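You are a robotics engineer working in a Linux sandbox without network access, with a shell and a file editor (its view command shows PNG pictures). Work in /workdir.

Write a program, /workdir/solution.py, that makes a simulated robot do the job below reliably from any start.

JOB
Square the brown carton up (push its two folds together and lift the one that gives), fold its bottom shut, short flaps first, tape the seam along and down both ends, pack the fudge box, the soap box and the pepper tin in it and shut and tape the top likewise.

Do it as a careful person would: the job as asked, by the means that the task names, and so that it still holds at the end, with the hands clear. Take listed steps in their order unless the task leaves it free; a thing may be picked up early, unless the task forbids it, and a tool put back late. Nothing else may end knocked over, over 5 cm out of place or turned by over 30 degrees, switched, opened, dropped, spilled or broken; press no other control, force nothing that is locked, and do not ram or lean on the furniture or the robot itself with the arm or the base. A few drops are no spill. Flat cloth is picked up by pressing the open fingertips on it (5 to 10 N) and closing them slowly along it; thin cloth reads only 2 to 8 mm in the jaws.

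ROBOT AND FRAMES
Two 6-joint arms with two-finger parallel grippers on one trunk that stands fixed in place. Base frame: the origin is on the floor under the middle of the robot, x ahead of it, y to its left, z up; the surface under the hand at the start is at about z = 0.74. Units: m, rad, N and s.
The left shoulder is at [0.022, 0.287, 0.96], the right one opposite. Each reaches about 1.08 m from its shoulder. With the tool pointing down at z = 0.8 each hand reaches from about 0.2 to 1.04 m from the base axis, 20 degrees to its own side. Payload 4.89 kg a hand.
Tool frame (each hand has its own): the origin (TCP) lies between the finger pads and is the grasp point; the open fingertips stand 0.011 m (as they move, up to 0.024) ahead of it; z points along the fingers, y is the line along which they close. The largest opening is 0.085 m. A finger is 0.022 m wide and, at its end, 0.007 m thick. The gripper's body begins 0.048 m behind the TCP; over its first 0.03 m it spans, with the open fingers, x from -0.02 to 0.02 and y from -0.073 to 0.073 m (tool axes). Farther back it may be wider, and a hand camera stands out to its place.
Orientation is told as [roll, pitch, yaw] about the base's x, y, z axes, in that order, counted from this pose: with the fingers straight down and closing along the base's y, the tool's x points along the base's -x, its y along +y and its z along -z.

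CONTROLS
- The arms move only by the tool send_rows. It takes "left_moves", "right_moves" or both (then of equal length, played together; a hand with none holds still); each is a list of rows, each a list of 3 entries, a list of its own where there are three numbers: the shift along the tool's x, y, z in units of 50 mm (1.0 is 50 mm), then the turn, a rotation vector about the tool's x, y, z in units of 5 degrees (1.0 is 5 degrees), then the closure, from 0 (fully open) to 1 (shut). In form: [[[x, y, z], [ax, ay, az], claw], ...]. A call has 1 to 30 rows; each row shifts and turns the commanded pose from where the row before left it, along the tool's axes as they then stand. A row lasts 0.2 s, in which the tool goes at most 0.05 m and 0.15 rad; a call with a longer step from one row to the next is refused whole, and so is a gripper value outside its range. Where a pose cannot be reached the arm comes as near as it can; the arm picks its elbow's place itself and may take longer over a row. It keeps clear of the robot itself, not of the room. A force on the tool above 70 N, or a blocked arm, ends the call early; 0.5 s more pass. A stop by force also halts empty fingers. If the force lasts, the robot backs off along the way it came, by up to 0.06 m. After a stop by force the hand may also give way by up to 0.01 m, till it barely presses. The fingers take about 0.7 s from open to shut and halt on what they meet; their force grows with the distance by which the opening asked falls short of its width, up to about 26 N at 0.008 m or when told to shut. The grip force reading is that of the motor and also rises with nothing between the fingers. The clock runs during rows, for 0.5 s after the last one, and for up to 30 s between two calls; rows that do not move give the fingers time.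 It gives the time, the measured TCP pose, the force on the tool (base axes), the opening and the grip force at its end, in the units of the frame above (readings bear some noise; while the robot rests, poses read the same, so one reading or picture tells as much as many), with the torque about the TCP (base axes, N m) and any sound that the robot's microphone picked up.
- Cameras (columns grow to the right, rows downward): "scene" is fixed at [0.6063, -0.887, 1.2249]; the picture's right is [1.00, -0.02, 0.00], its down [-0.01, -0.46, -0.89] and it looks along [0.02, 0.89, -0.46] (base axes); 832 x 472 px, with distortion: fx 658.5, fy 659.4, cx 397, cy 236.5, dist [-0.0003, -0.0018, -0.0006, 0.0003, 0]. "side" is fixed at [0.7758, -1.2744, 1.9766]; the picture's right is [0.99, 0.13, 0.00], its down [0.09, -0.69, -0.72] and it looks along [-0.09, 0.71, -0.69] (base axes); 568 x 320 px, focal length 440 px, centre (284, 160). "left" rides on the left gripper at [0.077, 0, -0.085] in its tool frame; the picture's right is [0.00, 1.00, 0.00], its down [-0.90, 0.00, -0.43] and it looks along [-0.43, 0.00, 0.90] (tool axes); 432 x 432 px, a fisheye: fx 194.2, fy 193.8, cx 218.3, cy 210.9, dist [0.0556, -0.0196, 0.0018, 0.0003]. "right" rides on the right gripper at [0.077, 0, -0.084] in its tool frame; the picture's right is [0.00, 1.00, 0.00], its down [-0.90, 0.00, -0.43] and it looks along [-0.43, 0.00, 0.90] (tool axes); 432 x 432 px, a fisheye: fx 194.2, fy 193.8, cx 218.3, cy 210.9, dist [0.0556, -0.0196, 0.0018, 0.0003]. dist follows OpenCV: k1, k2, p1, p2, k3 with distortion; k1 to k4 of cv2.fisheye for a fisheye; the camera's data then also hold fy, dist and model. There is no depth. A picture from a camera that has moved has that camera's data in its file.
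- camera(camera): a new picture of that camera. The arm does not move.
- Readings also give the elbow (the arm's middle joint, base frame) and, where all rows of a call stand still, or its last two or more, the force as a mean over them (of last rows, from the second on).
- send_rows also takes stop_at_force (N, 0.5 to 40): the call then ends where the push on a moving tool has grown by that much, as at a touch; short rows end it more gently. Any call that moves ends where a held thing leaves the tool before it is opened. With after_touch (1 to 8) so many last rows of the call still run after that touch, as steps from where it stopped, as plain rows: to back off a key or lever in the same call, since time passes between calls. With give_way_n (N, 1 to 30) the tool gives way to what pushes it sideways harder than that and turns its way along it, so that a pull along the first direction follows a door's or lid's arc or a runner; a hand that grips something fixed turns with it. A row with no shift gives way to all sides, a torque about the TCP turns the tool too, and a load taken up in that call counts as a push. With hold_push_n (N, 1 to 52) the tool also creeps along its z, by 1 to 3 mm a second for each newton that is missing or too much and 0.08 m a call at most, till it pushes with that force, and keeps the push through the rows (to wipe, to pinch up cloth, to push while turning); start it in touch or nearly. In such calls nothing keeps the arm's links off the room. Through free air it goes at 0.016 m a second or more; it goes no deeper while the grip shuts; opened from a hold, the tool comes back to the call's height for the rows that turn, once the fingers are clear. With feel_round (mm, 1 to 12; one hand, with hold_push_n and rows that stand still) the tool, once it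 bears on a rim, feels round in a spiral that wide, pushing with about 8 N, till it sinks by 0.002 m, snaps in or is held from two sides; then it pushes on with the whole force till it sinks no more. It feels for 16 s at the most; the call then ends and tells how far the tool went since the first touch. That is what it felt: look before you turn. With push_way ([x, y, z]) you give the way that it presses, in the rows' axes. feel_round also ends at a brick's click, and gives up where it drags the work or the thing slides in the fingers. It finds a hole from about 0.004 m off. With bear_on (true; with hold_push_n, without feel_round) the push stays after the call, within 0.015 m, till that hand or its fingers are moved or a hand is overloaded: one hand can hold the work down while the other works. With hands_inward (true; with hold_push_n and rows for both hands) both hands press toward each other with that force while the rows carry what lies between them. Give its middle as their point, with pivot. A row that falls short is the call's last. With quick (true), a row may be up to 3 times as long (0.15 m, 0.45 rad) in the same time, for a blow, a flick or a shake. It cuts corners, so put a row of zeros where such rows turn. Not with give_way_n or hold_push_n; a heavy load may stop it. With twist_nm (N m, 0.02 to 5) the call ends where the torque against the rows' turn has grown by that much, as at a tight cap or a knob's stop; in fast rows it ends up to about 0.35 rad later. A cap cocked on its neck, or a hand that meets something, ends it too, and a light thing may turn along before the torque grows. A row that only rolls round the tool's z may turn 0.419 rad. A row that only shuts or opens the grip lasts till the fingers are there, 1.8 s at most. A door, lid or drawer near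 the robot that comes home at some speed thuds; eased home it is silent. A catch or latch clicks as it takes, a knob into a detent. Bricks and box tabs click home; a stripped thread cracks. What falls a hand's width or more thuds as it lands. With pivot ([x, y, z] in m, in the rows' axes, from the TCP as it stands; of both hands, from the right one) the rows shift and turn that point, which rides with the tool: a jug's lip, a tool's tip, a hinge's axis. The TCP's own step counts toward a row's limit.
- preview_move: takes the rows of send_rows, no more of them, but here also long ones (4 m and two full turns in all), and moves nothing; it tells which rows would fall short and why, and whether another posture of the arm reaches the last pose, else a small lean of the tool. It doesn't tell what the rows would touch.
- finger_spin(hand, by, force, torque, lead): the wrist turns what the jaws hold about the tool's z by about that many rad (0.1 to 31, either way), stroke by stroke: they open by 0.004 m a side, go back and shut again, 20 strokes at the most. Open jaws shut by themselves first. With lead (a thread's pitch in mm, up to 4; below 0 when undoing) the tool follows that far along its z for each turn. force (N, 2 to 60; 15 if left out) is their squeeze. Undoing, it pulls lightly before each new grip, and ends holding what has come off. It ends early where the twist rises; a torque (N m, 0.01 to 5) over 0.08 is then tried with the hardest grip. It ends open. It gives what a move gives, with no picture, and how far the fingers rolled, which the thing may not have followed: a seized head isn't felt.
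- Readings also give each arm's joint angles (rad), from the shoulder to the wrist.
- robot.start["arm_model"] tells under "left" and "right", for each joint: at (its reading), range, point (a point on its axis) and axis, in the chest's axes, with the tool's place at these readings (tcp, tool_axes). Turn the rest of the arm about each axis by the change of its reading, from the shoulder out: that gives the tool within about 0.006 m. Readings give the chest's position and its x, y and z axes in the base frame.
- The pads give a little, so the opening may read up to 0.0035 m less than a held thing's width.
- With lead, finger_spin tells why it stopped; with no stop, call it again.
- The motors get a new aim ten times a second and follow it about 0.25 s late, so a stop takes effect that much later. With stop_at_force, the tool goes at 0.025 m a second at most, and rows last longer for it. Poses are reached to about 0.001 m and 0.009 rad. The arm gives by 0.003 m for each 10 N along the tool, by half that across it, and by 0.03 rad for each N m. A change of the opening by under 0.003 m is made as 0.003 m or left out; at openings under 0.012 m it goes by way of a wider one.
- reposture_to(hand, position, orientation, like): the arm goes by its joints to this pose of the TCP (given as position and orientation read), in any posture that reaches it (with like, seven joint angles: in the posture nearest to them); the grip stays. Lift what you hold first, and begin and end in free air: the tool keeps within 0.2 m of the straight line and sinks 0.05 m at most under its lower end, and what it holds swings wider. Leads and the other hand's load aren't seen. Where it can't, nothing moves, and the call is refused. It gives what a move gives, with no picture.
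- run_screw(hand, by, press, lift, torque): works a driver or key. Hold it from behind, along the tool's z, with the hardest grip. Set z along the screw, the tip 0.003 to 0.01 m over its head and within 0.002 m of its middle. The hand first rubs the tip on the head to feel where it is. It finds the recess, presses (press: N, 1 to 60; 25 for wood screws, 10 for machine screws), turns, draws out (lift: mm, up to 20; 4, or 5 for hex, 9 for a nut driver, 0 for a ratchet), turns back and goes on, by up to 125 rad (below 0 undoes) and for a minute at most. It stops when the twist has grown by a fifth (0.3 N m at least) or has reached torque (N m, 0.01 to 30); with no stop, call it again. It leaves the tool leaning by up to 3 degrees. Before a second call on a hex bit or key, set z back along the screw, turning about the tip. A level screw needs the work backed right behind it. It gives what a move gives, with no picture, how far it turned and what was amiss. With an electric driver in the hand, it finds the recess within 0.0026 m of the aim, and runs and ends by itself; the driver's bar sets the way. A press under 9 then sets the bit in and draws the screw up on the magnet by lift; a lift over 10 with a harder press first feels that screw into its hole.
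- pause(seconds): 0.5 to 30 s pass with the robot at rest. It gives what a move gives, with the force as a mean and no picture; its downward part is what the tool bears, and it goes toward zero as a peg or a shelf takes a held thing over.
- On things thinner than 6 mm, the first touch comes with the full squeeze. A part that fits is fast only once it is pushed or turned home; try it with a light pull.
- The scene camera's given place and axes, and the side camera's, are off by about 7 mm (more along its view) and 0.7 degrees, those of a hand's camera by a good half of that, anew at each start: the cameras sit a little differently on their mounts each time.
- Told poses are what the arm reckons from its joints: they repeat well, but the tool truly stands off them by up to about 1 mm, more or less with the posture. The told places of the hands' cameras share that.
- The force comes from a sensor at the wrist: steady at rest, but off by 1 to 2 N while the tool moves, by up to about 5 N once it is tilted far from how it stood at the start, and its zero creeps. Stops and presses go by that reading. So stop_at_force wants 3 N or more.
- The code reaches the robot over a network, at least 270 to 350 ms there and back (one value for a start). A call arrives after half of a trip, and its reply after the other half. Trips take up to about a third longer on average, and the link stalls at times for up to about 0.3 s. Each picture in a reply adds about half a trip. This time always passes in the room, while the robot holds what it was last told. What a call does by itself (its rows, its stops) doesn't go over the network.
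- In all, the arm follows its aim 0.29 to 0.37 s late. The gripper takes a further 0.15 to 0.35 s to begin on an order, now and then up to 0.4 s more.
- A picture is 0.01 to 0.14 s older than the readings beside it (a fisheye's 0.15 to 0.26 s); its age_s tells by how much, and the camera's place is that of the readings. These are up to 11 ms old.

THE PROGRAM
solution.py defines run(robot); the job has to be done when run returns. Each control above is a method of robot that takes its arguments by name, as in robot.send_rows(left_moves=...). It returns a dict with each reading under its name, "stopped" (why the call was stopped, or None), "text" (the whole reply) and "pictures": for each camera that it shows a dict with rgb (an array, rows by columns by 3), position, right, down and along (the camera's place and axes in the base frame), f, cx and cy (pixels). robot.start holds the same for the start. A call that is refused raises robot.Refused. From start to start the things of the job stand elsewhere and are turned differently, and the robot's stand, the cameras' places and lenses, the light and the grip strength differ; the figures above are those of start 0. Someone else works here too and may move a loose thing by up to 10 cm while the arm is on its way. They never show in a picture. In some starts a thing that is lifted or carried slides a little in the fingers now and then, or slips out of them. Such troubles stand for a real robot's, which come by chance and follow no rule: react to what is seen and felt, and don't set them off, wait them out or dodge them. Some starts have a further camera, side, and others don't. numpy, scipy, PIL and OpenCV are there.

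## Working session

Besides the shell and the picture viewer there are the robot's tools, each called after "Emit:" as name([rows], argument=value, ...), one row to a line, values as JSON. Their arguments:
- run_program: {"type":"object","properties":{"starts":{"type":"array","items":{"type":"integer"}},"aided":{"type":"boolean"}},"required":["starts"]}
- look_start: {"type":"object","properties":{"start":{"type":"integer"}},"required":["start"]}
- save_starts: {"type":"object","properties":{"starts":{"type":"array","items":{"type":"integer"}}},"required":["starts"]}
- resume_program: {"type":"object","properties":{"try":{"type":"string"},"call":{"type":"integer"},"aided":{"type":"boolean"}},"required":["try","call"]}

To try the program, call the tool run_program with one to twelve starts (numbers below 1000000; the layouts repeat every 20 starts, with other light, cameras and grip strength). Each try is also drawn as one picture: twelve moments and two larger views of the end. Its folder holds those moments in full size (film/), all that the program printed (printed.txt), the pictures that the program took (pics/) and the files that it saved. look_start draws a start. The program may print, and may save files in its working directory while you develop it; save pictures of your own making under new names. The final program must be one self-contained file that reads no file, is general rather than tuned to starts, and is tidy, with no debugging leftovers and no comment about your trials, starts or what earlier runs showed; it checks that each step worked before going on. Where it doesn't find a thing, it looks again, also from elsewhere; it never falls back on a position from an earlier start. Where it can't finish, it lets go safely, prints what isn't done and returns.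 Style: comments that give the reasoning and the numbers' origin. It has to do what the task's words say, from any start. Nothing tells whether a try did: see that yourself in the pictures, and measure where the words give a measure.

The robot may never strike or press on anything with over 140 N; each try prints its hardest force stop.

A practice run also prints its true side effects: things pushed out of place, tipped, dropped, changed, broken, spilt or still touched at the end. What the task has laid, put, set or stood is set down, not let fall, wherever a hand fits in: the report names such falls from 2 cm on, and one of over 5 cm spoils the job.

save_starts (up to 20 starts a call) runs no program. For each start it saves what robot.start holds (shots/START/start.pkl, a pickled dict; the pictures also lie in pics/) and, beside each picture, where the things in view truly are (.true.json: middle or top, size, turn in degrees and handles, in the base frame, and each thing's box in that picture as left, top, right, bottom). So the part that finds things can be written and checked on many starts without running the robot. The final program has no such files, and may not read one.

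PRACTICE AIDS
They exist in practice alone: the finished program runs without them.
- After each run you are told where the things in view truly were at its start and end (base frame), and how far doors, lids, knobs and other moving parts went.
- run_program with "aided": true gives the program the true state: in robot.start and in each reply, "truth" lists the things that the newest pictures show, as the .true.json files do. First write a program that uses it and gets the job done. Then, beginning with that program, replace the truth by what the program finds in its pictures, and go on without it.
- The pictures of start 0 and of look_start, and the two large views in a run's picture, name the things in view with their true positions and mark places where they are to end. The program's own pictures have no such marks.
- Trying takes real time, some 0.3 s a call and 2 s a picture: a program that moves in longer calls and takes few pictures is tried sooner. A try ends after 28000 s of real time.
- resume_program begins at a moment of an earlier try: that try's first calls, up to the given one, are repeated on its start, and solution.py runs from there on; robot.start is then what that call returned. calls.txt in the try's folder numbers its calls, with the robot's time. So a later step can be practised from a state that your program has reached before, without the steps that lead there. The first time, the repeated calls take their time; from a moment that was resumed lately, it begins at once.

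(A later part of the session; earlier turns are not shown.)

Emit:
run_program(starts=[100,109,110,112,114,115,116,118,119,5,6,7], aided=true)

```text
start 100: the program ran to its end; ended at 1094 s after 510 calls; force stops 0; side effects: none; picture: runs/032_start100/film.png
truly, at the start (base frame, m): brown carton middle [0.611, -0.115, 0.742], turned -37.0 degrees; fudge box middle [0.351, -0.02, 0.767], turned -36.0 degrees; brown carton inside top [0.585, -0.151, 0.828], turned -37.0 degrees; soap box middle [0.415, 0.07, 0.766], turned -36.0 degrees; pepper tin middle [0.479, 0.16, 0.768], turned -36.0 degrees; brown carton back bottom flap middle [0.69, -0.292, 0.752], turned to 0.0 degrees (shut 90.0, open 0.0); brown carton right bottom flap middle [0.721, -0.31, 0.745], turned to -0.0 degrees (shut 90.0, open 0.0); open gear bag middle [0.619, 0.315, 0.794]; carton leaflet middle [0.868, 0.133, 0.873], turned -47.0 degrees; brown carton front bottom flap middle [0.555, -0.19, 0.742], turned to 0.0 degrees (shut 90.0, open 0.0); brown carton back wall middle [0.747, -0.218, 0.752], turned to 178.0 degrees (shut 90.0, open 0.0); brown carton left top flap middle [0.637, -0.022, 0.749], turned to 0.0 degrees (shut 90.0, open 0.0); brown carton left bottom flap middle [0.529, -0.166, 0.749], turned to 0.0 degrees (shut 90.0, open 0.0); brown carton front top flap middle [0.668, -0.04, 0.742], turned to 0.0 degrees (shut 90.0, open 0.0); narrow board middle [0.415, 0.07, 0.744], turned -36.0 degrees; red tape gun middle [0.869, -0.36, 0.769], turned 36.0 degrees
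truly, at the end (base frame, m): brown carton middle [0.655, -0.099, 0.792], turned -26.0 degrees; fudge box middle [0.615, -0.183, 0.761], turned -115.0 degrees; brown carton inside top [0.617, -0.177, 0.748], turned -26.0 degrees; soap box middle [0.604, -0.211, 0.796], turned -116.0 degrees; pepper tin middle [0.636, -0.143, 0.799], turned 60.0 degrees; brown carton left top flap middle [0.548, -0.143, 0.838], turned to 91.3 degrees (shut 90.0, open 0.0); brown carton right top flap middle [0.688, -0.213, 0.839], turned to 90.0 degrees (shut 90.0, open 0.0); brown carton back top flap middle [0.6, -0.218, 0.843], turned to 90.0 degrees (shut 90.0, open 0.0); brown carton front top flap middle [0.636, -0.138, 0.843], turned to 90.3 degrees (shut 90.0, open 0.0); brown carton left wall middle [0.509, -0.125, 0.792], turned to 88.8 degrees (shut 90.0, open 0.0); brown carton right wall middle [0.727, -0.232, 0.792], turned to 88.8 degrees (shut 90.0, open 0.0); brown carton back wall middle [0.581, -0.257, 0.792], turned to 91.2 degrees (shut 90.0, open 0.0); brown carton left bottom flap middle [0.548, -0.143, 0.745], turned to 89.7 degrees (shut 90.0, open 0.0); brown carton right bottom flap middle [0.688, -0.213, 0.745], turned to 89.7 degrees (shut 90.0, open 0.0); brown carton back bottom flap middle [0.6, -0.218, 0.742], turned to 90.0 degrees (shut 90.0, open 0.0); narrow board middle [0.415, 0.07, 0.744], turned -36.0 degrees
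truly, parts that move: brown carton back bottom flap turns from 90 (shut) to 0 (open) degrees: 0 at the start, 0 to 90.3 on the way, 90 at the end; brown carton right bottom flap turns from 90 (shut) to 0 (open) degrees: -0 at the start, -0 to 150.1 on the way, 89.7 at the end; brown carton front bottom flap turns from 90 (shut) to 0 (open) degrees: 0 at the start, 0 to 90.3 on the way, 90 at the end; brown carton back wall turns from 90 (shut) to 0 (open) degrees: 178 at the start, 45.2 to 178 on the way, 91.2 at the end; brown carton left top flap turns from 90 (shut) to 0 (open) degrees: 0 at the start, 0 to 151.1 on the way, 91.3 at the end; brown carton left bottom flap turns from 90 (shut) to 0 (open) degrees: 0 at the start, 0 to 149.8 on the way, 89.7 at the end; brown carton front top flap turns from 90 (shut) to 0 (open) degrees: 0 at the start, 0 to 90.3 on the way, 90.3 at the end; brown carton left wall turns from 90 (shut) to 0 (open) degrees: 2 at the start, 2 to 134.8 on the way, 88.8 at the end
stand on, try 1: the carton has not turned over
DONE

start 109: the program ran to its end; ended at 1018 s after 494 calls; force stops 0; side effects: none; picture: runs/032_start109/film.png
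truly, at the start (base frame, m): brown carton middle [0.586, -0.091, 0.742], turned -25.0 degrees; fudge box middle [0.349, 0.066, 0.767], turned -46.0 degrees; brown carton inside top [0.567, -0.132, 0.828], turned -25.0 degrees; soap box middle [0.428, 0.142, 0.766], turned -46.0 degrees; pepper tin middle [0.507, 0.218, 0.768], turned -46.0 degrees; brown carton back bottom flap middle [0.7, -0.248, 0.752], turned to 0.0 degrees (shut 90.0, open 0.0); brown carton right bottom flap middle [0.734, -0.259, 0.745], turned to -0.0 degrees (shut 90.0, open 0.0); brown carton back wall middle [0.74, -0.163, 0.752], turned to 178.0 degrees (shut 90.0, open 0.0); brown carton right wall middle [0.772, -0.178, 0.745], turned to 2.0 degrees (shut 90.0, open 0.0); narrow board middle [0.428, 0.142, 0.744], turned -46.0 degrees; brown carton front bottom flap middle [0.546, -0.176, 0.742], turned to 0.0 degrees (shut 90.0, open 0.0); open gear bag middle [0.619, 0.386, 0.794]; red tape gun middle [0.89, -0.297, 0.769], turned 43.0 degrees; brown carton left bottom flap middle [0.516, -0.158, 0.749], turned to 0.0 degrees (shut 90.0, open 0.0); brown carton back top flap middle [0.78, -0.078, 0.752], turned to 0.0 degrees (shut 90.0, open 0.0); brown carton left top flap middle [0.592, 0.005, 0.749], turned to 0.0 degrees (shut 90.0, open 0.0)
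truly, at the end (base frame, m): brown carton middle [0.643, -0.029, 0.792], turned -28.0 degrees; fudge box middle [0.606, -0.105, 0.761], turned -117.0 degrees; brown carton inside top [0.603, -0.106, 0.748], turned -28.0 degrees; soap box middle [0.587, -0.141, 0.796], turned -118.0 degrees; pepper tin middle [0.625, -0.066, 0.799], turned 49.0 degrees; brown carton left top flap middle [0.535, -0.07, 0.839], turned to 90.7 degrees (shut 90.0, open 0.0); brown carton right top flap middle [0.674, -0.144, 0.839], turned to 90.6 degrees (shut 90.0, open 0.0); brown carton back top flap middle [0.586, -0.147, 0.843], turned to 90.1 degrees (shut 90.0, open 0.0); brown carton front top flap middle [0.623, -0.068, 0.843], turned to 90.3 degrees (shut 90.0, open 0.0); brown carton left wall middle [0.496, -0.051, 0.792], turned to 88.7 degrees (shut 90.0, open 0.0); brown carton right wall middle [0.712, -0.164, 0.792], turned to 88.7 degrees (shut 90.0, open 0.0); brown carton back wall middle [0.566, -0.185, 0.792], turned to 91.3 degrees (shut 90.0, open 0.0); brown carton left bottom flap middle [0.535, -0.07, 0.745], turned to 89.7 degrees (shut 90.0, open 0.0); brown carton right bottom flap middle [0.674, -0.144, 0.745], turned to 89.7 degrees (shut 90.0, open 0.0); narrow board middle [0.428, 0.142, 0.744], turned -46.0 degrees; brown carton back bottom flap middle [0.586, -0.147, 0.742], turned to 90.0 degrees (shut 90.0, open 0.0)
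truly, parts that move: brown carton back bottom flap turns from 90 (shut) to 0 (open) degrees: 0 at the start, 0 to 90.3 on the way, 90 at the end; brown carton right bottom flap turns from 90 (shut) to 0 (open) degrees: -0 at the start, -0 to 150.7 on the way, 89.7 at the end; brown carton back wall turns from 90 (shut) to 0 (open) degrees: 178 at the start, 46.1 to 178 on the way, 91.3 at the end; brown carton right wall turns from 90 (shut) to 0 (open) degrees: 2 at the start, 2 to 133.9 on the way, 88.7 at the end; brown carton front bottom flap turns from 90 (shut) to 0 (open) degrees: 0 at the start, 0 to 90.3 on the way, 90 at the end; brown carton left bottom flap turns from 90 (shut) to 0 (open) degrees: 0 at the start, 0 to 151.4 on the way, 89.7 at the end; brown carton back top flap turns from 90 (shut) to 0 (open) degrees: 0 at the start, 0 to 90.3 on the way, 90.1 at the end; brown carton left top flap turns from 90 (shut) to 0 (open) degrees: 0 at the start, 0 to 149.9 on the way, 90.7 at the end
DONE

start 110: the program ran to its end; ended at 338 s after 175 calls; force stops 0; side effects: none; picture: runs/032_start110/film.png
truly, at the start (base frame, m): brown carton middle [0.598, 0.018, 0.742], turned -45.0 degrees; fudge box middle [0.35, 0.138, 0.767], turned -45.0 degrees; brown carton inside top [0.566, -0.014, 0.828], turned -45.0 degrees; soap box middle [0.428, 0.216, 0.766], turned -45.0 degrees; pepper tin middle [0.506, 0.293, 0.768], turned -45.0 degrees; open gear bag middle [0.619, 0.456, 0.794]; cabin door lever middle [0.573, 0.801, 1.021], turned to -0.0 degrees (shut 0.0, open 40.0); brown carton back bottom flap middle [0.651, -0.169, 0.752], turned to 0.0 degrees (shut 90.0, open 0.0); brown carton right bottom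 flap middle [0.679, -0.191, 0.745], turned to -0.0 degrees (shut 90.0, open 0.0); brown carton back wall middle [0.718, -0.102, 0.752], turned to 178.0 degrees (shut 90.0, open 0.0); carton leaflet middle [0.873, 0.258, 0.873], turned -45.0 degrees; brown carton front bottom flap middle [0.531, -0.049, 0.742], turned to 0.0 degrees (shut 90.0, open 0.0); brown carton right wall middle [0.743, -0.127, 0.745], turned to 2.0 degrees (shut 90.0, open 0.0); brown carton left bottom flap middle [0.509, -0.021, 0.749], turned to 0.0 degrees (shut 90.0, open 0.0); brown carton left wall middle [0.573, 0.043, 0.749], turned to 2.0 degrees (shut 90.0, open 0.0); brown carton back top flap middle [0.784, -0.036, 0.752], turned to 0.0 degrees (shut 90.0, open 0.0)
truly, at the end (base frame, m): brown carton middle [0.556, 0.057, 0.742], turned -45.0 degrees; fudge box middle [0.35, 0.138, 0.767], turned -45.0 degrees; brown carton inside top [0.524, 0.026, 0.828], turned -45.0 degrees; soap box middle [0.428, 0.216, 0.766], turned -45.0 degrees; pepper tin middle [0.506, 0.293, 0.768], turned -45.0 degrees; brown carton left wall middle [0.523, 0.091, 0.787], turned to 29.4 degrees (shut 90.0, open 0.0); brown carton left top flap middle [0.586, 0.154, 0.787], turned to 0.0 degrees (shut 90.0, open 0.0); brown carton left bottom flap middle [0.459, 0.027, 0.787], turned to 0.0 degrees (shut 90.0, open 0.0); brown carton back wall middle [0.661, -0.047, 0.829], turned to 150.6 degrees (shut 90.0, open 0.0); red tape gun middle [0.901, -0.265, 0.769], turned 45.0 degrees; brown carton right wall middle [0.694, -0.08, 0.784], turned to 29.4 degrees (shut 90.0, open 0.0); brown carton back top flap middle [0.727, 0.02, 0.829], turned to 0.0 degrees (shut 90.0, open 0.0); brown carton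 right top flap middle [0.758, -0.016, 0.784], turned to -0.0 degrees (shut 90.0, open 0.0); brown carton front top flap middle [0.622, 0.124, 0.742], turned to 0.0 degrees (shut 90.0, open 0.0); brown carton back bottom flap middle [0.595, -0.113, 0.829], turned to 0.0 degrees (shut 90.0, open 0.0); brown carton front bottom flap middle [0.49, -0.009, 0.742], turned to 0.0 degrees (shut 90.0, open 0.0)
truly, parts that move: cabin door lever turns from 0 (shut) to 40 (open) degrees: -0 at the start, -0 to -0 on the way, -0 at the end; brown carton back bottom flap turns from 90 (shut) to 0 (open) degrees: 0 at the start, 0 to 0 on the way, 0 at the end; brown carton right bottom flap turns from 90 (shut) to 0 (open) degrees: -0 at the start, -0 to -0 on the way, -0 at the end; brown carton back wall turns from 90 (shut) to 0 (open) degrees: 178 at the start, 92.1 to 178 on the way, 150.6 at the end; brown carton front bottom flap turns from 90 (shut) to 0 (open) degrees: 0 at the start, 0 to 0 on the way, 0 at the end; brown carton right wall turns from 90 (shut) to 0 (open) degrees: 2 at the start, 2 to 87.9 on the way, 29.4 at the end; brown carton left bottom flap turns from 90 (shut) to 0 (open) degrees: 0 at the start, 0 to 0 on the way, 0 at the end; brown carton left wall turns from 90 (shut) to 0 (open) degrees: 2 at the start, 2 to 87.9 on the way, 29.4 at the end
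square up, try 1: the carton has not come up
square up, try 2: the flat carton is not found
square up, try 3: the flat carton is not found
square up, try 4: the flat carton is not found
FAILED Trouble('the flat carton is not found')

start 112: the program ran to its end; ended at 658 s after 290 calls; force stops 0; side effects: none; picture: runs/032_start112/film.png
truly, at the start (base frame, m): brown carton middle [0.624, -0.042, 0.742], turned -55.0 degrees; fudge box middle [0.403, 0.072, 0.767], turned -44.0 degrees; brown carton inside top [0.587, -0.068, 0.828], turned -55.0 degrees; soap box middle [0.479, 0.151, 0.766], turned -44.0 degrees; pepper tin middle [0.556, 0.231, 0.768], turned -44.0 degrees; brown carton back bottom flap middle [0.644, -0.235, 0.752], turned to 0.0 degrees (shut 90.0, open 0.0); brown carton right bottom flap middle [0.668, -0.262, 0.745], turned to -0.0 degrees (shut 90.0, open 0.0); open gear bag middle [0.654, 0.421, 0.794]; brown carton back wall middle [0.721, -0.182, 0.752], turned to 178.0 degrees (shut 90.0, open 0.0); brown carton front bottom flap middle [0.547, -0.096, 0.742], turned to 0.0 degrees (shut 90.0, open 0.0); brown carton left bottom flap middle [0.53, -0.065, 0.749], turned to 0.0 degrees (shut 90.0, open 0.0); brown carton right wall middle [0.742, -0.211, 0.745], turned to 2.0 degrees (shut 90.0, open 0.0); brown carton left wall middle [0.604, -0.014, 0.749], turned to 2.0 degrees (shut 90.0, open 0.0); brown carton back top flap middle [0.798, -0.128, 0.752], turned to 0.0 degrees (shut 90.0, open 0.0); brown carton right top flap middle [0.815, -0.159, 0.745], turned to -0.0 degrees (shut 90.0, open 0.0); brown carton front top flap middle [0.701, 0.011, 0.742], turned to 0.0 degrees (shut 90.0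, open 0.0)
truly, at the end (base frame, m): brown carton middle [0.596, -0.011, 0.876], turned -61.0 degrees; fudge box middle [0.403, 0.073, 0.767], turned -44.0 degrees; brown carton inside top [0.672, 0.031, 0.921], turned -61.0 degrees; soap box middle [0.479, 0.152, 0.766], turned -44.0 degrees; pepper tin middle [0.556, 0.231, 0.768], turned -44.0 degrees; brown carton front bottom flap middle [0.627, 0.006, 0.953], turned to 53.4 degrees (shut 90.0, open 0.0); brown carton left bottom flap middle [0.634, 0.096, 0.924], turned to 89.2 degrees (shut 90.0, open 0.0); brown carton left wall middle [0.614, 0.135, 0.876], turned to 87.7 degrees (shut 90.0, open 0.0); brown carton back bottom flap middle [0.721, 0.051, 0.953], turned to 53.4 degrees (shut 90.0, open 0.0); brown carton right bottom flap middle [0.714, -0.04, 0.92], turned to 94.4 degrees (shut 90.0, open 0.0); brown carton right wall middle [0.733, -0.078, 0.876], turned to 87.7 degrees (shut 90.0, open 0.0); brown carton back wall middle [0.751, 0.068, 0.876], turned to 92.3 degrees (shut 90.0, open 0.0); brown carton left top flap middle [0.614, 0.135, 0.787], turned to -0.0 degrees (shut 90.0, open 0.0); brown carton front top flap middle [0.597, -0.011, 0.783], turned to 0.5 degrees (shut 90.0, open 0.0); brown carton right top flap middle [0.733, -0.079, 0.787], turned to -0.4 degrees (shut 90.0, open 0.0); narrow board middle [0.479, 0.152, 0.744], turned -44.0 degrees
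truly, parts that move: brown carton back bottom flap turns from 90 (shut) to 0 (open) degrees: 0 at the start, -1 to 90.3 on the way, 53.4 at the end; brown carton right bottom flap turns from 90 (shut) to 0 (open) degrees: -0 at the start, -0 to 156.9 on the way, 94.4 at the end; brown carton back wall turns from 90 (shut) to 0 (open) degrees: 178 at the start, 45.1 to 178 on the way, 92.3 at the end; brown carton front bottom flap turns from 90 (shut) to 0 (open) degrees: 0 at the start, 0 to 90.3 on the way, 53.4 at the end; brown carton left bottom flap turns from 90 (shut) to 0 (open) degrees: 0 at the start, 0 to 145.2 on the way, 89.2 at the end; brown carton right wall turns from 90 (shut) to 0 (open) degrees: 2 at the start, 2 to 134.9 on the way, 87.7 at the end; brown carton left wall turns from 90 (shut) to 0 (open) degrees: 2 at the start, 2 to 134.9 on the way, 87.7 at the end; brown carton back top flap turns from 90 (shut) to 0 (open) degrees: 0 at the start, 0 to 1.7 on the way, 1.1 at the end
take gun, try 1: what the hand held has left it
tape, try 1: what the hand held has left it
take gun, try 1: a place is out of reach
take gun, try 2: a place is out of reach
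take gun, try 3: a place is out of reach
take gun, try 4: a place is out of reach
take gun, try 5: a place is out of reach
take gun, try 6: a place is out of reach
tape, try 2: a place is out of reach
take gun, try 1: a place is out of reach
take gun, try 2: a place is out of reach
take gun, try 3: a place is out of reach
take gun, try 4: a place is out of reach
take gun, try 5: a place is out of reach
take gun, try 6: a place is out of reach
tape, try 3: a place is out of reach
FAILED Trouble('a place is out of reach')

start 114: the program ran to its end; ended at 1105 s after 519 calls; force stops 0; side effects: none; picture: runs/032_start114/film.png
truly, at the start (base frame, m): brown carton middle [0.598, -0.119, 0.742], turned -33.0 degrees; fudge box middle [0.374, 0.03, 0.767], turned -43.0 degrees; brown carton inside top [0.574, -0.156, 0.828], turned -33.0 degrees; soap box middle [0.449, 0.111, 0.766], turned -43.0 degrees; pepper tin middle [0.524, 0.192, 0.768], turned -43.0 degrees; open gear bag middle [0.654, 0.35, 0.794]; brown carton back bottom flap middle [0.689, -0.29, 0.752], turned to 0.0 degrees (shut 90.0, open 0.0); brown carton right bottom flap middle [0.72, -0.306, 0.745], turned to -0.0 degrees (shut 90.0, open 0.0); brown carton back wall middle [0.74, -0.212, 0.752], turned to 178.0 degrees (shut 90.0, open 0.0); brown carton front bottom flap middle [0.547, -0.197, 0.742], turned to 0.0 degrees (shut 90.0, open 0.0); brown carton right wall middle [0.77, -0.231, 0.745], turned to 2.0 degrees (shut 90.0, open 0.0); brown carton left bottom flap middle [0.52, -0.175, 0.749], turned to 0.0 degrees (shut 90.0, open 0.0); narrow board middle [0.449, 0.111, 0.744], turned -43.0 degrees; carton leaflet middle [0.9, 0.144, 0.873],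 turned -45.0 degrees; brown carton left wall middle [0.569, -0.099, 0.749], turned to 2.0 degrees (shut 90.0, open 0.0); brown carton left top flap middle [0.618, -0.024, 0.749], turned to 0.0 degrees (shut 90.0, open 0.0)
truly, at the end (base frame, m): brown carton middle [0.678, -0.065, 0.792], turned -25.0 degrees; fudge box middle [0.638, -0.15, 0.761], turned -116.0 degrees; brown carton inside top [0.642, -0.144, 0.748], turned -25.0 degrees; soap box middle [0.626, -0.173, 0.796], turned -116.0 degrees; pepper tin middle [0.66, -0.106, 0.799], turned 54.0 degrees; brown carton left top flap middle [0.569, -0.111, 0.839], turned to 90.0 degrees (shut 90.0, open 0.0); brown carton right top flap middle [0.713, -0.176, 0.838], turned to 91.5 degrees (shut 90.0, open 0.0); brown carton back top flap middle [0.622, -0.183, 0.843], turned to 90.0 degrees (shut 90.0, open 0.0); brown carton front top flap middle [0.66, -0.104, 0.843], turned to 90.3 degrees (shut 90.0, open 0.0); brown carton left wall middle [0.53, -0.093, 0.792], turned to 90.5 degrees (shut 90.0, open 0.0); brown carton right wall middle [0.752, -0.194, 0.792], turned to 90.5 degrees (shut 90.0, open 0.0); brown carton back wall middle [0.604, -0.222, 0.792], turned to 89.5 degrees (shut 90.0, open 0.0); brown carton left bottom flap middle [0.569, -0.111, 0.745], turned to 89.7 degrees (shut 90.0, open 0.0); brown carton right bottom flap middle [0.713, -0.176, 0.745], turned to 89.7 degrees (shut 90.0, open 0.0); brown carton back bottom flap middle [0.622, -0.183, 0.742], turned to 90.0 degrees (shut 90.0, open 0.0); narrow board middle [0.449, 0.111, 0.744], turned -43.0 degrees
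truly, parts that move: brown carton back bottom flap turns from 90 (shut) to 0 (open) degrees: 0 at the start, 0 to 90.3 on the way, 90 at the end; brown carton right bottom flap turns from 90 (shut) to 0 (open) degrees: -0 at the start, -0 to 152.4 on the way, 89.7 at the end; brown carton back wall turns from 90 (shut) to 0 (open) degrees: 178 at the start, 45.6 to 178 on the way, 89.5 at the end; brown carton front bottom flap turns from 90 (shut) to 0 (open) degrees: 0 at the start, 0 to 90.4 on the way, 90 at the end; brown carton right wall turns from 90 (shut) to 0 (open) degrees: 2 at the start, 2 to 134.4 on the way, 90.5 at the end; brown carton left bottom flap turns from 90 (shut) to 0 (open) degrees: 0 at the start, 0 to 147.2 on the way, 89.7 at the end; brown carton left wall turns from 90 (shut) to 0 (open) degrees: 2 at the start, 2 to 134.4 on the way, 90.5 at the end; brown carton left top flap turns from 90 (shut) to 0 (open) degrees: 0 at the start, 0 to 148.5 on the way, 90 at the end
pack, try 1: the pepper tin is not in the jaws
DONE

start 115: the program ran to its end; ended at 1153 s after 542 calls; force stops 0; side effects: none; picture: runs/032_start115/film.png
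truly, at the start (base frame, m): brown carton middle [0.702, -0.094, 0.742], turned -36.0 degrees; fudge box middle [0.417, -0.01, 0.767], turned -49.0 degrees; brown carton inside top [0.676, -0.13, 0.828], turned -36.0 degrees; soap box middle [0.5, 0.063, 0.766], turned -49.0 degrees; pepper tin middle [0.583, 0.135, 0.768], turned -49.0 degrees; open gear bag middle [0.69, 0.315, 0.794]; narrow board middle [0.5, 0.063, 0.744], turned -49.0 degrees; brown carton front bottom flap middle [0.647, -0.17, 0.742], turned to 0.0 degrees (shut 90.0, open 0.0); brown carton back bottom flap middle [0.785, -0.27, 0.752], turned to 0.0 degrees (shut 90.0, open 0.0); brown carton left bottom flap middle [0.621, -0.147, 0.749], turned to 0.0 degrees (shut 90.0, open 0.0); brown carton left top flap middle [0.726, -0.001, 0.749], turned to 0.0 degrees (shut 90.0, open 0.0); brown carton right bottom flap middle [0.816, -0.287, 0.745], turned to -0.0 degrees (shut 90.0, open 0.0); brown carton left wall middle [0.673, -0.074, 0.749], turned to 2.0 degrees (shut 90.0, open 0.0); brown carton front top flap middle [0.757, -0.018, 0.742], turned to 0.0 degrees (shut 90.0, open 0.0); brown carton back wall middle [0.84, -0.194, 0.752], turned to 178.0 degrees (shut 90.0, open 0.0); carton leaflet middle [0.938, 0.112, 0.873], turned -46.0 degrees
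truly, at the end (base frame, m): brown carton middle [0.718, -0.09, 0.792], turned -25.0 degrees; fudge box middle [0.683, -0.17, 0.761], turned -115.0 degrees; brown carton inside top [0.682, -0.168, 0.748], turned -25.0 degrees; soap box middle [0.668, -0.202, 0.796], turned -115.0 degrees; pepper tin middle [0.701, -0.134, 0.799], turned 58.0 degrees; brown carton left top flap middle [0.612, -0.135, 0.838], turned to 91.2 degrees (shut 90.0, open 0.0); brown carton right top flap middle [0.754, -0.203, 0.839], turned to 90.8 degrees (shut 90.0, open 0.0); brown carton back top flap middle [0.666, -0.209, 0.843], turned to 90.1 degrees (shut 90.0, open 0.0); brown carton front top flap middle [0.7, -0.129, 0.843], turned to 90.3 degrees (shut 90.0, open 0.0); brown carton left wall middle [0.572, -0.118, 0.792], turned to 88.9 degrees (shut 90.0, open 0.0); brown carton right wall middle [0.793, -0.22, 0.792], turned to 88.9 degrees (shut 90.0, open 0.0); brown carton back wall middle [0.648, -0.248, 0.792], turned to 91.1 degrees (shut 90.0, open 0.0); brown carton left bottom flap middle [0.612, -0.135, 0.745], turned to 89.7 degrees (shut 90.0, open 0.0); narrow board middle [0.5, 0.063, 0.744], turned -49.0 degrees; brown carton back bottom flap middle [0.666, -0.209, 0.742], turned to 90.0 degrees (shut 90.0, open 0.0); brown carton front bottom flap middle [0.7, -0.129, 0.742], turned to 90.0 degrees (shut 90.0, open 0.0)
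truly, parts that move: brown carton front bottom flap turns from 90 (shut) to 0 (open) degrees: 0 at the start, 0 to 90.3 on the way, 90 at the end; brown carton back bottom flap turns from 90 (shut) to 0 (open) degrees: 0 at the start, 0 to 90.3 on the way, 90 at the end; brown carton left bottom flap turns from 90 (shut) to 0 (open) degrees: 0 at the start, 0 to 144.2 on the way, 89.7 at the end; brown carton left top flap turns from 90 (shut) to 0 (open) degrees: 0 at the start, 0 to 150.9 on the way, 91.2 at the end; brown carton right bottom flap turns from 90 (shut) to 0 (open) degrees: -0 at the start, -0 to 158.6 on the way, 92.1 at the end; brown carton left wall turns from 90 (shut) to 0 (open) degrees: 2 at the start, 2 to 134.3 on the way, 88.9 at the end; brown carton front top flap turns from 90 (shut) to 0 (open) degrees: 0 at the start, 0 to 90.3 on the way, 90.3 at the end; brown carton back wall turns from 90 (shut) to 0 (open) degrees: 178 at the start, 45.7 to 178 on the way, 91.1 at the end
pack, try 1: what the hand holds is not seen in it
DONE

start 116: the program ran to its end; ended at 1098 s after 528 calls; force stops 0; side effects: none; picture: runs/032_start116/film.png
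truly, at the start (base frame, m): brown carton middle [0.66, -0.06, 0.742], turned -77.0 degrees; fudge box middle [0.536, 0.16, 0.767], turned 131.0 degrees; brown carton inside top [0.616, -0.07, 0.828], turned -77.0 degrees; soap box middle [0.453, 0.088, 0.766], turned 131.0 degrees; pepper tin middle [0.371, 0.015, 0.768], turned 131.0 degrees; open gear bag middle [0.654, 0.35, 0.794]; brown carton back bottom flap middle [0.608, -0.247, 0.752], turned to 0.0 degrees (shut 90.0, open 0.0); brown carton right bottom flap middle [0.62, -0.28, 0.745], turned to -0.0 degrees (shut 90.0, open 0.0); brown carton front bottom flap middle [0.568, -0.082, 0.742], turned to 0.0 degrees (shut 90.0, open 0.0); brown carton left bottom flap middle [0.564, -0.047, 0.749], turned to 0.0 degrees (shut 90.0, open 0.0); brown carton back wall middle [0.699, -0.225, 0.752], turned to 178.0 degrees (shut 90.0, open 0.0); brown carton left wall middle [0.651, -0.026, 0.749], turned to 2.0 degrees (shut 90.0, open 0.0); carton leaflet middle [0.896, 0.149, 0.873], turned -49.0 degrees; brown carton back top flap middle [0.79, -0.203, 0.752], turned to 0.0 degrees (shut 90.0, open 0.0); brown carton front top flap middle [0.751, -0.038, 0.742], turned to 0.0 degrees (shut 90.0, open 0.0); narrow board middle [0.453, 0.088, 0.744], turned 131.0 degrees
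truly, at the end (base frame, m): brown carton middle [0.687, -0.062, 0.792], turned -25.0 degrees; fudge box middle [0.649, -0.141, 0.761], turned 65.0 degrees; brown carton inside top [0.65, -0.14, 0.748], turned -25.0 degrees; soap box middle [0.634, -0.171, 0.796], turned 65.0 degrees; pepper tin middle [0.667, -0.104, 0.799], turned -140.0 degrees; brown carton left top flap middle [0.58, -0.107, 0.838], turned to 91.3 degrees (shut 90.0, open 0.0); brown carton right top flap middle [0.722, -0.175, 0.839], turned to 90.8 degrees (shut 90.0, open 0.0); brown carton back top flap middle [0.633, -0.181, 0.843], turned to 90.1 degrees (shut 90.0, open 0.0); brown carton front top flap middle [0.669, -0.101, 0.843], turned to 90.3 degrees (shut 90.0, open 0.0); brown carton left wall middle [0.541, -0.089, 0.792], turned to 89.2 degrees (shut 90.0, open 0.0); brown carton right wall middle [0.761, -0.193, 0.792], turned to 89.2 degrees (shut 90.0, open 0.0); brown carton back wall middle [0.615, -0.22, 0.792], turned to 90.8 degrees (shut 90.0, open 0.0); brown carton left bottom flap middle [0.58, -0.107, 0.745], turned to 89.7 degrees (shut 90.0, open 0.0); narrow board middle [0.45, 0.095, 0.744], turned 132.0 degrees; brown carton back bottom flap middle [0.633, -0.181, 0.742], turned to 90.0 degrees (shut 90.0, open 0.0); brown carton front bottom flap middle [0.669, -0.101, 0.742], turned to 90.0 degrees (shut 90.0, open 0.0)
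truly, parts that move: brown carton back bottom flap turns from 90 (shut) to 0 (open) degrees: 0 at the start, 0 to 90.3 on the way, 90 at the end; brown carton right bottom flap turns from 90 (shut) to 0 (open) degrees: -0 at the start, -0 to 151.3 on the way, 89.7 at the end; brown carton front bottom flap turns from 90 (shut) to 0 (open) degrees: 0 at the start, 0 to 90.3 on the way, 90 at the end; brown carton left bottom flap turns from 90 (shut) to 0 (open) degrees: 0 at the start, 0 to 149.4 on the way, 89.7 at the end; brown carton back wall turns from 90 (shut) to 0 (open) degrees: 178 at the start, 45.9 to 178 on the way, 90.8 at the end; brown carton left wall turns from 90 (shut) to 0 (open) degrees: 2 at the start, 2 to 134.1 on the way, 89.2 at the end; brown carton back top flap turns from 90 (shut) to 0 (open) degrees: 0 at the start, 0 to 90.3 on the way, 90.1 at the end; brown carton front top flap turns from 90 (shut) to 0 (open) degrees: 0 at the start, 0 to 90.3 on the way, 90.3 at the end
pack, try 1: what the hand held has left it
pack, try 1: what the hand held has left it
pack, try 2: the hand has come down on the pepper tin
DONE

start 118: the program ran to its end; ended at 1217 s after 569 calls; force stops 0; side effects: none; picture: runs/032_start118/film.png
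truly, at the start (base frame, m): brown carton middle [0.611, 0.03, 0.742], turned -34.0 degrees; fudge box middle [0.359, 0.129, 0.767], turned -43.0 degrees; brown carton inside top [0.586, -0.007, 0.828], turned -34.0 degrees; soap box middle [0.433, 0.21, 0.766], turned -43.0 degrees; pepper tin middle [0.508, 0.291, 0.768], turned -43.0 degrees; open gear bag middle [0.619, 0.456, 0.794]; carton leaflet middle [0.836, 0.249, 0.873], turned -44.0 degrees; brown carton front bottom flap middle [0.559, -0.048, 0.742], turned to 0.0 degrees (shut 90.0, open 0.0); brown carton left bottom flap middle [0.532, -0.025, 0.749], turned to 0.0 degrees (shut 90.0, open 0.0); brown carton back bottom flap middle [0.7, -0.143, 0.752], turned to 0.0 degrees (shut 90.0, open 0.0); brown carton left top flap middle [0.632, 0.124, 0.749], turned to 0.0 degrees (shut 90.0, open 0.0); narrow board middle [0.433, 0.21, 0.744], turned -43.0 degrees; brown carton right bottom flap middle [0.731, -0.159, 0.745], turned to -0.0 degrees (shut 90.0, open 0.0); brown carton left wall middle [0.582, 0.049, 0.749], turned to 2.0 degrees (shut 90.0, open 0.0); brown carton front top flap middle [0.663, 0.108, 0.742], turned to 0.0 degrees (shut 90.0, open 0.0); brown carton back wall middle [0.752, -0.065, 0.752], turned to 178.0 degrees (shut 90.0, open 0.0)
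truly, at the end (base frame, m): brown carton middle [0.653, 0.039, 0.792], turned -27.0 degrees; fudge box middle [0.616, -0.038, 0.761], turned -117.0 degrees; brown carton inside top [0.613, -0.038, 0.748], turned -27.0 degrees; soap box middle [0.599, -0.07, 0.796], turned -118.0 degrees; pepper tin middle [0.636, -0.004, 0.799], turned 52.0 degrees; brown carton left top flap middle [0.546, -0.002, 0.839], turned to 90.4 degrees (shut 90.0, open 0.0); brown carton right top flap middle [0.684, -0.076, 0.838], turned to 90.9 degrees (shut 90.0, open 0.0); brown carton back top flap middle [0.597, -0.079, 0.843], turned to 90.0 degrees (shut 90.0, open 0.0); brown carton front top flap middle [0.633, 0.0, 0.843], turned to 90.3 degrees (shut 90.0, open 0.0); brown carton left wall middle [0.507, 0.017, 0.792], turned to 88.5 degrees (shut 90.0, open 0.0); brown carton right wall middle [0.723, -0.095, 0.792], turned to 88.5 degrees (shut 90.0, open 0.0); brown carton back wall middle [0.577, -0.117, 0.792], turned to 91.5 degrees (shut 90.0, open 0.0); brown carton left bottom flap middle [0.546, -0.002, 0.745], turned to 89.7 degrees (shut 90.0, open 0.0); narrow board middle [0.434, 0.21, 0.744], turned -43.0 degrees; brown carton back bottom flap middle [0.597, -0.079, 0.742], turned to 90.0 degrees (shut 90.0, open 0.0); brown carton front bottom flap middle [0.633, 0.0, 0.742], turned to 90.0 degrees (shut 90.0, open 0.0)
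truly, parts that move: brown carton front bottom flap turns from 90 (shut) to 0 (open) degrees: 0 at the start, 0 to 90.3 on the way, 90 at the end; brown carton left bottom flap turns from 90 (shut) to 0 (open) degrees: 0 at the start, 0 to 148 on the way, 89.7 at the end; brown carton back bottom flap turns from 90 (shut) to 0 (open) degrees: 0 at the start, 0 to 90.4 on the way, 90 at the end; brown carton left top flap turns from 90 (shut) to 0 (open) degrees: 0 at the start, 0 to 150.1 on the way, 90.4 at the end; brown carton right bottom flap turns from 90 (shut) to 0 (open) degrees: -0 at the start, -0 to 153.4 on the way, 89.7 at the end; brown carton left wall turns from 90 (shut) to 0 (open) degrees: 2 at the start, 2 to 134.4 on the way, 88.5 at the end; brown carton front top flap turns from 90 (shut) to 0 (open) degrees: 0 at the start, 0 to 90.3 on the way, 90.3 at the end; brown carton back wall turns from 90 (shut) to 0 (open) degrees: 178 at the start, 45.6 to 178 on the way, 91.5 at the end
pack, try 1: what the hand held has left it
pack, try 2: the soap box has not come to stand
pack, try 3: the soap box has turned in the fingers
pack, try 1: the pepper tin is not in the jaws
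DONE

start 119: the program ran to its end; ended at 1517 s after 732 calls; force stops 0; side effects: none; picture: runs/032_start119/film.png
truly, at the start (base frame, m): brown carton middle [0.611, -0.194, 0.742], turned -30.0 degrees; fudge box middle [0.392, 0.031, 0.767], turned -63.0 degrees; brown carton inside top [0.589, -0.233, 0.828], turned -30.0 degrees; soap box middle [0.49, 0.081, 0.766], turned -63.0 degrees; pepper tin middle [0.588, 0.132, 0.768], turned -63.0 degrees; brown carton front bottom flap middle [0.564, -0.275, 0.742], turned to 0.0 degrees (shut 90.0, open 0.0); brown carton left bottom flap middle [0.536, -0.254, 0.749], turned to 0.0 degrees (shut 90.0, open 0.0); brown carton back bottom flap middle [0.71, -0.361, 0.752], turned to 0.0 degrees (shut 90.0, open 0.0); open gear bag middle [0.654, 0.28, 0.794]; brown carton right bottom flap middle [0.743, -0.376, 0.745], turned to -0.0 degrees (shut 90.0, open 0.0); brown carton left wall middle [0.581, -0.177, 0.749], turned to 2.0 degrees (shut 90.0, open 0.0); brown carton back wall middle [0.758, -0.281, 0.752], turned to 178.0 degrees (shut 90.0, open 0.0); narrow board middle [0.49, 0.081, 0.744], turned -63.0 degrees; brown carton right wall middle [0.788, -0.298, 0.745], turned to 2.0 degrees (shut 90.0, open 0.0); brown carton left top flap middle [0.627, -0.099, 0.749], turned to 0.0 degrees (shut 90.0, open 0.0); brown carton front top flap middle [0.659, -0.114, 0.742], turned to 0.0 degrees (shut 90.0, open 0.0)
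truly, at the end (base frame, m): brown carton middle [0.679, -0.126, 0.792], turned -25.0 degrees; fudge box middle [0.645, -0.208, 0.761], turned -114.0 degrees; brown carton inside top [0.643, -0.205, 0.748], turned -25.0 degrees; soap box middle [0.629, -0.238, 0.796], turned -114.0 degrees; pepper tin middle [0.661, -0.173, 0.799], turned 38.0 degrees; brown carton left top flap middle [0.573, -0.173, 0.839], turned to 90.6 degrees (shut 90.0, open 0.0); brown carton front top flap middle [0.662, -0.166, 0.843], turned to 90.3 degrees (shut 90.0, open 0.0); brown carton left wall middle [0.533, -0.155, 0.792], turned to 89.2 degrees (shut 90.0, open 0.0); brown carton right top flap middle [0.716, -0.239, 0.839], turned to 90.5 degrees (shut 90.0, open 0.0); brown carton back top flap middle [0.627, -0.246, 0.843], turned to 90.1 degrees (shut 90.0, open 0.0); red tape gun middle [0.929, -0.392, 0.769], turned 71.0 degrees; brown carton right wall middle [0.755, -0.257, 0.792], turned to 89.2 degrees (shut 90.0, open 0.0); brown carton left bottom flap middle [0.573, -0.173, 0.745], turned to 89.7 degrees (shut 90.0, open 0.0); brown carton front bottom flap middle [0.662, -0.166, 0.742], turned to 90.0 degrees (shut 90.0, open 0.0); brown carton back wall middle [0.609, -0.285, 0.792], turned to 90.8 degrees (shut 90.0, open 0.0); narrow board middle [0.49, 0.081, 0.744], turned -63.0 degrees
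truly, parts that move: brown carton front bottom flap turns from 90 (shut) to 0 (open) degrees: 0 at the start, 0 to 90.3 on the way, 90 at the end; brown carton left bottom flap turns from 90 (shut) to 0 (open) degrees: 0 at the start, 0 to 147.4 on the way, 89.7 at the end; brown carton back bottom flap turns from 90 (shut) to 0 (open) degrees: 0 at the start, 0 to 90.3 on the way, 90 at the end; brown carton right bottom flap turns from 90 (shut) to 0 (open) degrees: -0 at the start, -0 to 154.7 on the way, 89.7 at the end; brown carton left wall turns from 90 (shut) to 0 (open) degrees: 2 at the start, 2 to 135 on the way, 89.2 at the end; brown carton back wall turns from 90 (shut) to 0 (open) degrees: 178 at the start, 45 to 178 on the way, 90.8 at the end; brown carton right wall turns from 90 (shut) to 0 (open) degrees: 2 at the start, 2 to 135 on the way, 89.2 at the end; brown carton left top flap turns from 90 (shut) to 0 (open) degrees: 0 at the start, 0 to 150.1 on the way, 90.6 at the end
pack, try 1: the hand has come down on the pepper tin
tape, try 1: the roller is caught
tape, try 2: the roller is caught
tape, try 3: the roller is caught
FAILED Trouble('the roller is caught')

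start 5: the program ran to its end; ended at 1047 s after 495 calls; force stops 0; side effects: none; picture: runs/032_start5/film.png
truly, at the start (base frame, m): brown carton middle [0.634, -0.143, 0.742], turned -44.0 degrees; fudge box middle [0.432, -0.027, 0.767], turned -45.0 degrees; brown carton inside top [0.603, -0.175, 0.828], turned -44.0 degrees; soap box middle [0.509, 0.051, 0.766], turned -45.0 degrees; pepper tin middle [0.587, 0.129, 0.768], turned -45.0 degrees; open gear bag middle [0.69, 0.315, 0.794]; brown carton back bottom flap middle [0.69, -0.329, 0.752], turned to 0.0 degrees (shut 90.0, open 0.0); brown carton right bottom flap middle [0.717, -0.351, 0.745], turned to -0.0 degrees (shut 90.0, open 0.0); brown carton back wall middle [0.755, -0.262, 0.752], turned to 178.0 degrees (shut 90.0, open 0.0); brown carton front bottom flap middle [0.568, -0.21, 0.742], turned to 0.0 degrees (shut 90.0, open 0.0); narrow board middle [0.509, 0.051, 0.744], turned -45.0 degrees; brown carton right wall middle [0.78, -0.287, 0.745], turned to 2.0 degrees (shut 90.0, open 0.0); brown carton left bottom flap middle [0.546, -0.183, 0.749], turned to 0.0 degrees (shut 90.0, open 0.0); carton leaflet middle [0.926, 0.091, 0.873], turned -42.0 degrees; brown carton left top flap middle [0.672, -0.055, 0.749], turned to 0.0 degrees (shut 90.0, open 0.0); brown carton left wall middle [0.609, -0.119, 0.749], turned to 2.0 degrees (shut 90.0, open 0.0)
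truly, at the end (base frame, m): brown carton middle [0.709, -0.098, 0.792], turned -27.0 degrees; fudge box middle [0.67, -0.175, 0.761], turned -116.0 degrees; brown carton inside top [0.669, -0.175, 0.748], turned -27.0 degrees; soap box middle [0.655, -0.206, 0.796], turned -117.0 degrees; pepper tin middle [0.688, -0.144, 0.799], turned 58.0 degrees; brown carton left top flap middle [0.601, -0.139, 0.839], turned to 90.8 degrees (shut 90.0, open 0.0); brown carton right top flap middle [0.74, -0.212, 0.838], turned to 90.9 degrees (shut 90.0, open 0.0); brown carton back top flap middle [0.651, -0.215, 0.843], turned to 90.0 degrees (shut 90.0, open 0.0); brown carton front top flap middle [0.689, -0.137, 0.843], turned to 90.3 degrees (shut 90.0, open 0.0); brown carton left wall middle [0.562, -0.12, 0.792], turned to 89.1 degrees (shut 90.0, open 0.0); brown carton right wall middle [0.779, -0.232, 0.792], turned to 89.1 degrees (shut 90.0, open 0.0); brown carton back wall middle [0.632, -0.254, 0.792], turned to 90.9 degrees (shut 90.0, open 0.0); brown carton left bottom flap middle [0.601, -0.139, 0.745], turned to 89.7 degrees (shut 90.0, open 0.0); narrow board middle [0.509, 0.051, 0.744], turned -45.0 degrees; brown carton back bottom flap middle [0.651, -0.215, 0.742], turned to 90.0 degrees (shut 90.0, open 0.0); brown carton front bottom flap middle [0.689, -0.137, 0.742], turned to 90.0 degrees (shut 90.0, open 0.0)
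truly, parts that move: brown carton back bottom flap turns from 90 (shut) to 0 (open) degrees: 0 at the start, -1.6 to 90.3 on the way, 90 at the end; brown carton right bottom flap turns from 90 (shut) to 0 (open) degrees: -0 at the start, -0 to 150 on the way, 89.7 at the end; brown carton back wall turns from 90 (shut) to 0 (open) degrees: 178 at the start, 45 to 178 on the way, 90.9 at the end; brown carton front bottom flap turns from 90 (shut) to 0 (open) degrees: 0 at the start, 0 to 90.3 on the way, 90 at the end; brown carton right wall turns from 90 (shut) to 0 (open) degrees: 2 at the start, 2 to 135 on the way, 89.1 at the end; brown carton left bottom flap turns from 90 (shut) to 0 (open) degrees: 0 at the start, 0 to 150 on the way, 89.7 at the end; brown carton left top flap turns from 90 (shut) to 0 (open) degrees: 0 at the start, 0 to 150 on the way, 90.8 at the end; brown carton left wall turns from 90 (shut) to 0 (open) degrees: 2 at the start, 2 to 135 on the way, 89.1 at the end
DONE

start 6: the program ran to its end; ended at 1114 s after 522 calls; force stops 0; side effects: none; picture: runs/032_start6/film.png
truly, at the start (base frame, m): brown carton middle [0.436, -0.131, 0.742], turned -72.0 degrees; fudge box middle [0.44, 0.16, 0.767], turned -88.0 degrees; brown carton inside top [0.394, -0.144, 0.828], turned -72.0 degrees; soap box middle [0.55, 0.163, 0.766], turned -88.0 degrees; pepper tin middle [0.66, 0.167, 0.768], turned -88.0 degrees; red tape gun middle [0.555, -0.462, 0.769], turned -3.0 degrees; narrow board middle [0.55, 0.163, 0.744], turned -88.0 degrees; open gear bag middle [0.81, 0.185, 0.794]; brown carton back top flap middle [0.577, -0.264, 0.752], turned to 0.0 degrees (shut 90.0, open 0.0); brown carton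 right wall middle [0.498, -0.326, 0.745], turned to 2.0 degrees (shut 90.0, open 0.0); brown carton back wall middle [0.488, -0.293, 0.752], turned to 178.0 degrees (shut 90.0, open 0.0); brown carton right bottom flap middle [0.413, -0.353, 0.745], turned to -0.0 degrees (shut 90.0, open 0.0); brown carton back bottom flap middle [0.398, -0.321, 0.752], turned to 0.0 degrees (shut 90.0, open 0.0); teal shorts middle [0.847, -0.484, 0.773], its own corners (two of the hem, then the upper outer ends) [[0.798, -0.473, 0.741], [0.804, -0.591, 0.741], [0.913, -0.605, 0.744], [0.939, -0.455, 0.743]], the middle of its top edge [0.868, -0.56, 0.741], 18% lying open; carton leaflet middle [0.847, -0.123, 0.873], turned -90.0 degrees; brown carton front top flap middle [0.526, -0.102, 0.742], turned to 0.0 degrees (shut 90.0, open 0.0)
truly, at the end (base frame, m): brown carton middle [0.561, -0.089, 0.792], turned -44.0 degrees; fudge box middle [0.499, -0.155, 0.761], turned -134.0 degrees; brown carton inside top [0.501, -0.152, 0.748], turned -44.0 degrees; soap box middle [0.477, -0.176, 0.796], turned -134.0 degrees; pepper tin middle [0.525, -0.125, 0.799], turned -26.0 degrees; brown carton right top flap middle [0.558, -0.206, 0.838], turned to 90.9 degrees (shut 90.0, open 0.0); brown carton left top flap middle [0.444, -0.097, 0.838], turned to 90.9 degrees (shut 90.0, open 0.0); brown carton back top flap middle [0.471, -0.183, 0.843], turned to 90.1 degrees (shut 90.0, open 0.0); brown carton right wall middle [0.589, -0.236, 0.792], turned to 89.9 degrees (shut 90.0, open 0.0); brown carton left wall middle [0.413, -0.067, 0.792], turned to 89.9 degrees (shut 90.0, open 0.0); brown carton front top flap middle [0.531, -0.12, 0.843], turned to 90.3 degrees (shut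 90.0, open 0.0); brown carton back wall middle [0.441, -0.214, 0.792], turned to 90.1 degrees (shut 90.0, open 0.0); brown carton left bottom flap middle [0.444, -0.097, 0.746], turned to 90.8 degrees (shut 90.0, open 0.0); red tape gun middle [0.556, -0.46, 0.769], turned -3.0 degrees; brown carton back bottom flap middle [0.471, -0.183, 0.742], turned to 90.0 degrees (shut 90.0, open 0.0); brown carton front bottom flap middle [0.531, -0.12, 0.742], turned to 90.0 degrees (shut 90.0, open 0.0)
truly, parts that move: brown carton back top flap turns from 90 (shut) to 0 (open) degrees: 0 at the start, -1 to 90.3 on the way, 90.1 at the end; brown carton right wall turns from 90 (shut) to 0 (open) degrees: 2 at the start, 2 to 134.1 on the way, 89.9 at the end; brown carton back wall turns from 90 (shut) to 0 (open) degrees: 178 at the start, 45.9 to 178 on the way, 90.1 at the end; brown carton right bottom flap turns from 90 (shut) to 0 (open) degrees: -0 at the start, -0 to 144.9 on the way, 89.7 at the end; brown carton back bottom flap turns from 90 (shut) to 0 (open) degrees: 0 at the start, 0 to 90.3 on the way, 90 at the end; brown carton front top flap turns from 90 (shut) to 0 (open) degrees: 0 at the start, -0.1 to 90.3 on the way, 90.3 at the end; brown carton left top flap turns from 90 (shut) to 0 (open) degrees: 0 at the start, 0 to 150.4 on the way, 90.9 at the end; brown carton left wall turns from 90 (shut) to 0 (open) degrees: 2 at the start, 2 to 134.1 on the way, 89.9 at the end
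DONE

start 7: the program ran to its end; ended at 2382 s after 1062 calls; force stops 0; side effects: none; picture: runs/032_start7/film.png
truly, at the start (base frame, m): brown carton middle [0.633, -0.088, 0.742], turned -45.0 degrees; fudge box middle [0.539, 0.241, 0.767], turned 144.0 degrees; brown carton inside top [0.601, -0.12, 0.828], turned -45.0 degrees; soap box middle [0.474, 0.153, 0.766], turned 144.0 degrees; pepper tin middle [0.409, 0.064, 0.768], turned 144.0 degrees; open gear bag middle [0.654, 0.35, 0.794]; brown carton front bottom flap middle [0.567, -0.155, 0.742], turned to 0.0 degrees (shut 90.0, open 0.0); brown carton left bottom flap middle [0.544, -0.127, 0.749], turned to 0.0 degrees (shut 90.0, open 0.0); brown carton back bottom flap middle [0.687, -0.275, 0.752], turned to 0.0 degrees (shut 90.0, open 0.0); carton leaflet middle [0.908, 0.152, 0.873], turned -45.0 degrees; brown carton right bottom flap middle [0.714, -0.297, 0.745], turned to -0.0 degrees (shut 90.0, open 0.0); narrow board middle [0.474, 0.153, 0.744], turned 144.0 degrees; brown carton left wall middle [0.608, -0.064, 0.749], turned to 2.0 degrees (shut 90.0, open 0.0); brown carton back wall middle [0.753, -0.209, 0.752], turned to 178.0 degrees (shut 90.0, open 0.0); brown carton right wall middle [0.778, -0.234, 0.745], turned to 2.0 degrees (shut 90.0, open 0.0); brown carton left top flap middle [0.672, 0.0, 0.749], turned to 0.0 degrees (shut 90.0, open 0.0)
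truly, at the end (base frame, m): brown carton middle [0.694, -0.068, 0.792], turned -25.0 degrees; fudge box middle [0.659, -0.144, 0.761], turned 65.0 degrees; brown carton inside top [0.657, -0.146, 0.748], turned -25.0 degrees; soap box middle [0.641, -0.181, 0.796], turned 65.0 degrees; pepper tin middle [0.675, -0.108, 0.799], turned -91.0 degrees; brown carton left top flap middle [0.586, -0.113, 0.839], turned to 90.5 degrees (shut 90.0, open 0.0); brown carton right top flap middle [0.729, -0.18, 0.839], turned to 90.5 degrees (shut 90.0, open 0.0); brown carton front top flap middle [0.676, -0.107, 0.843], turned to 90.3 degrees (shut 90.0, open 0.0); brown carton left wall middle [0.547, -0.095, 0.792], turned to 89.7 degrees (shut 90.0, open 0.0); brown carton right wall middle [0.768, -0.198, 0.792], turned to 89.7 degrees (shut 90.0, open 0.0); red tape gun middle [0.956, -0.394, 0.789], turned 124.0 degrees; brown carton back top flap middle [0.639, -0.186, 0.843], turned to 90.3 degrees (shut 90.0, open 0.0); brown carton left bottom flap middle [0.586, -0.113, 0.746], turned to 90.1 degrees (shut 90.0, open 0.0); brown carton front bottom flap middle [0.676, -0.107, 0.742], turned to 90.0 degrees (shut 90.0, open 0.0); narrow board middle [0.474, 0.153, 0.744], turned 144.0 degrees; brown carton back wall middle [0.621, -0.225, 0.792], turned to 90.3 degrees (shut 90.0, open 0.0)
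truly, parts that move: brown carton front bottom flap turns from 90 (shut) to 0 (open) degrees: 0 at the start, 0 to 90.3 on the way, 90 at the end; brown carton left bottom flap turns from 90 (shut) to 0 (open) degrees: 0 at the start, 0 to 156.7 on the way, 90.1 at the end; brown carton back bottom flap turns from 90 (shut) to 0 (open) degrees: 0 at the start, 0 to 90.3 on the way, 90 at the end; brown carton right bottom flap turns from 90 (shut) to 0 (open) degrees: -0 at the start, -0 to 144.5 on the way, 89.7 at the end; brown carton left wall turns from 90 (shut) to 0 (open) degrees: 2 at the start, 2 to 134.7 on the way, 89.7 at the end; brown carton back wall turns from 90 (shut) to 0 (open) degrees: 178 at the start, 45.3 to 178 on the way, 90.3 at the end; brown carton right wall turns from 90 (shut) to 0 (open) degrees: 2 at the start, 2 to 134.7 on the way, 89.7 at the end; brown carton left top flap turns from 90 (shut) to 0 (open) degrees: 0 at the start, 0 to 150.3 on the way, 90.5 at the end
return gun, try 1: what the hand held has left it
return gun, try 2: the tape gun is not found
return gun, try 3: the tape gun is not found
return gun, try 4: the tape gun is not found
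return gun, try 5: the tape gun is not found
return gun, try 6: the tape gun is not found
tape, try 1: the tape gun is not found
take gun, try 1: the tape gun is not found
take gun, try 2: the tape gun is not found
take gun, try 3: the tape gun is not found
take gun, try 4: the tape gun is not found
take gun, try 5: the tape gun is not found
take gun, try 6: the tape gun is not found
tape, try 2: the tape gun is not found
take gun, try 1: the tape gun is not found
take gun, try 2: the tape gun is not found
take gun, try 3: the tape gun is not found
take gun, try 4: the tape gun is not found
take gun, try 5: the tape gun is not found
take gun, try 6: the tape gun is not found
tape, try 3: the tape gun is not found
FAILED Trouble('the tape gun is not found')
```

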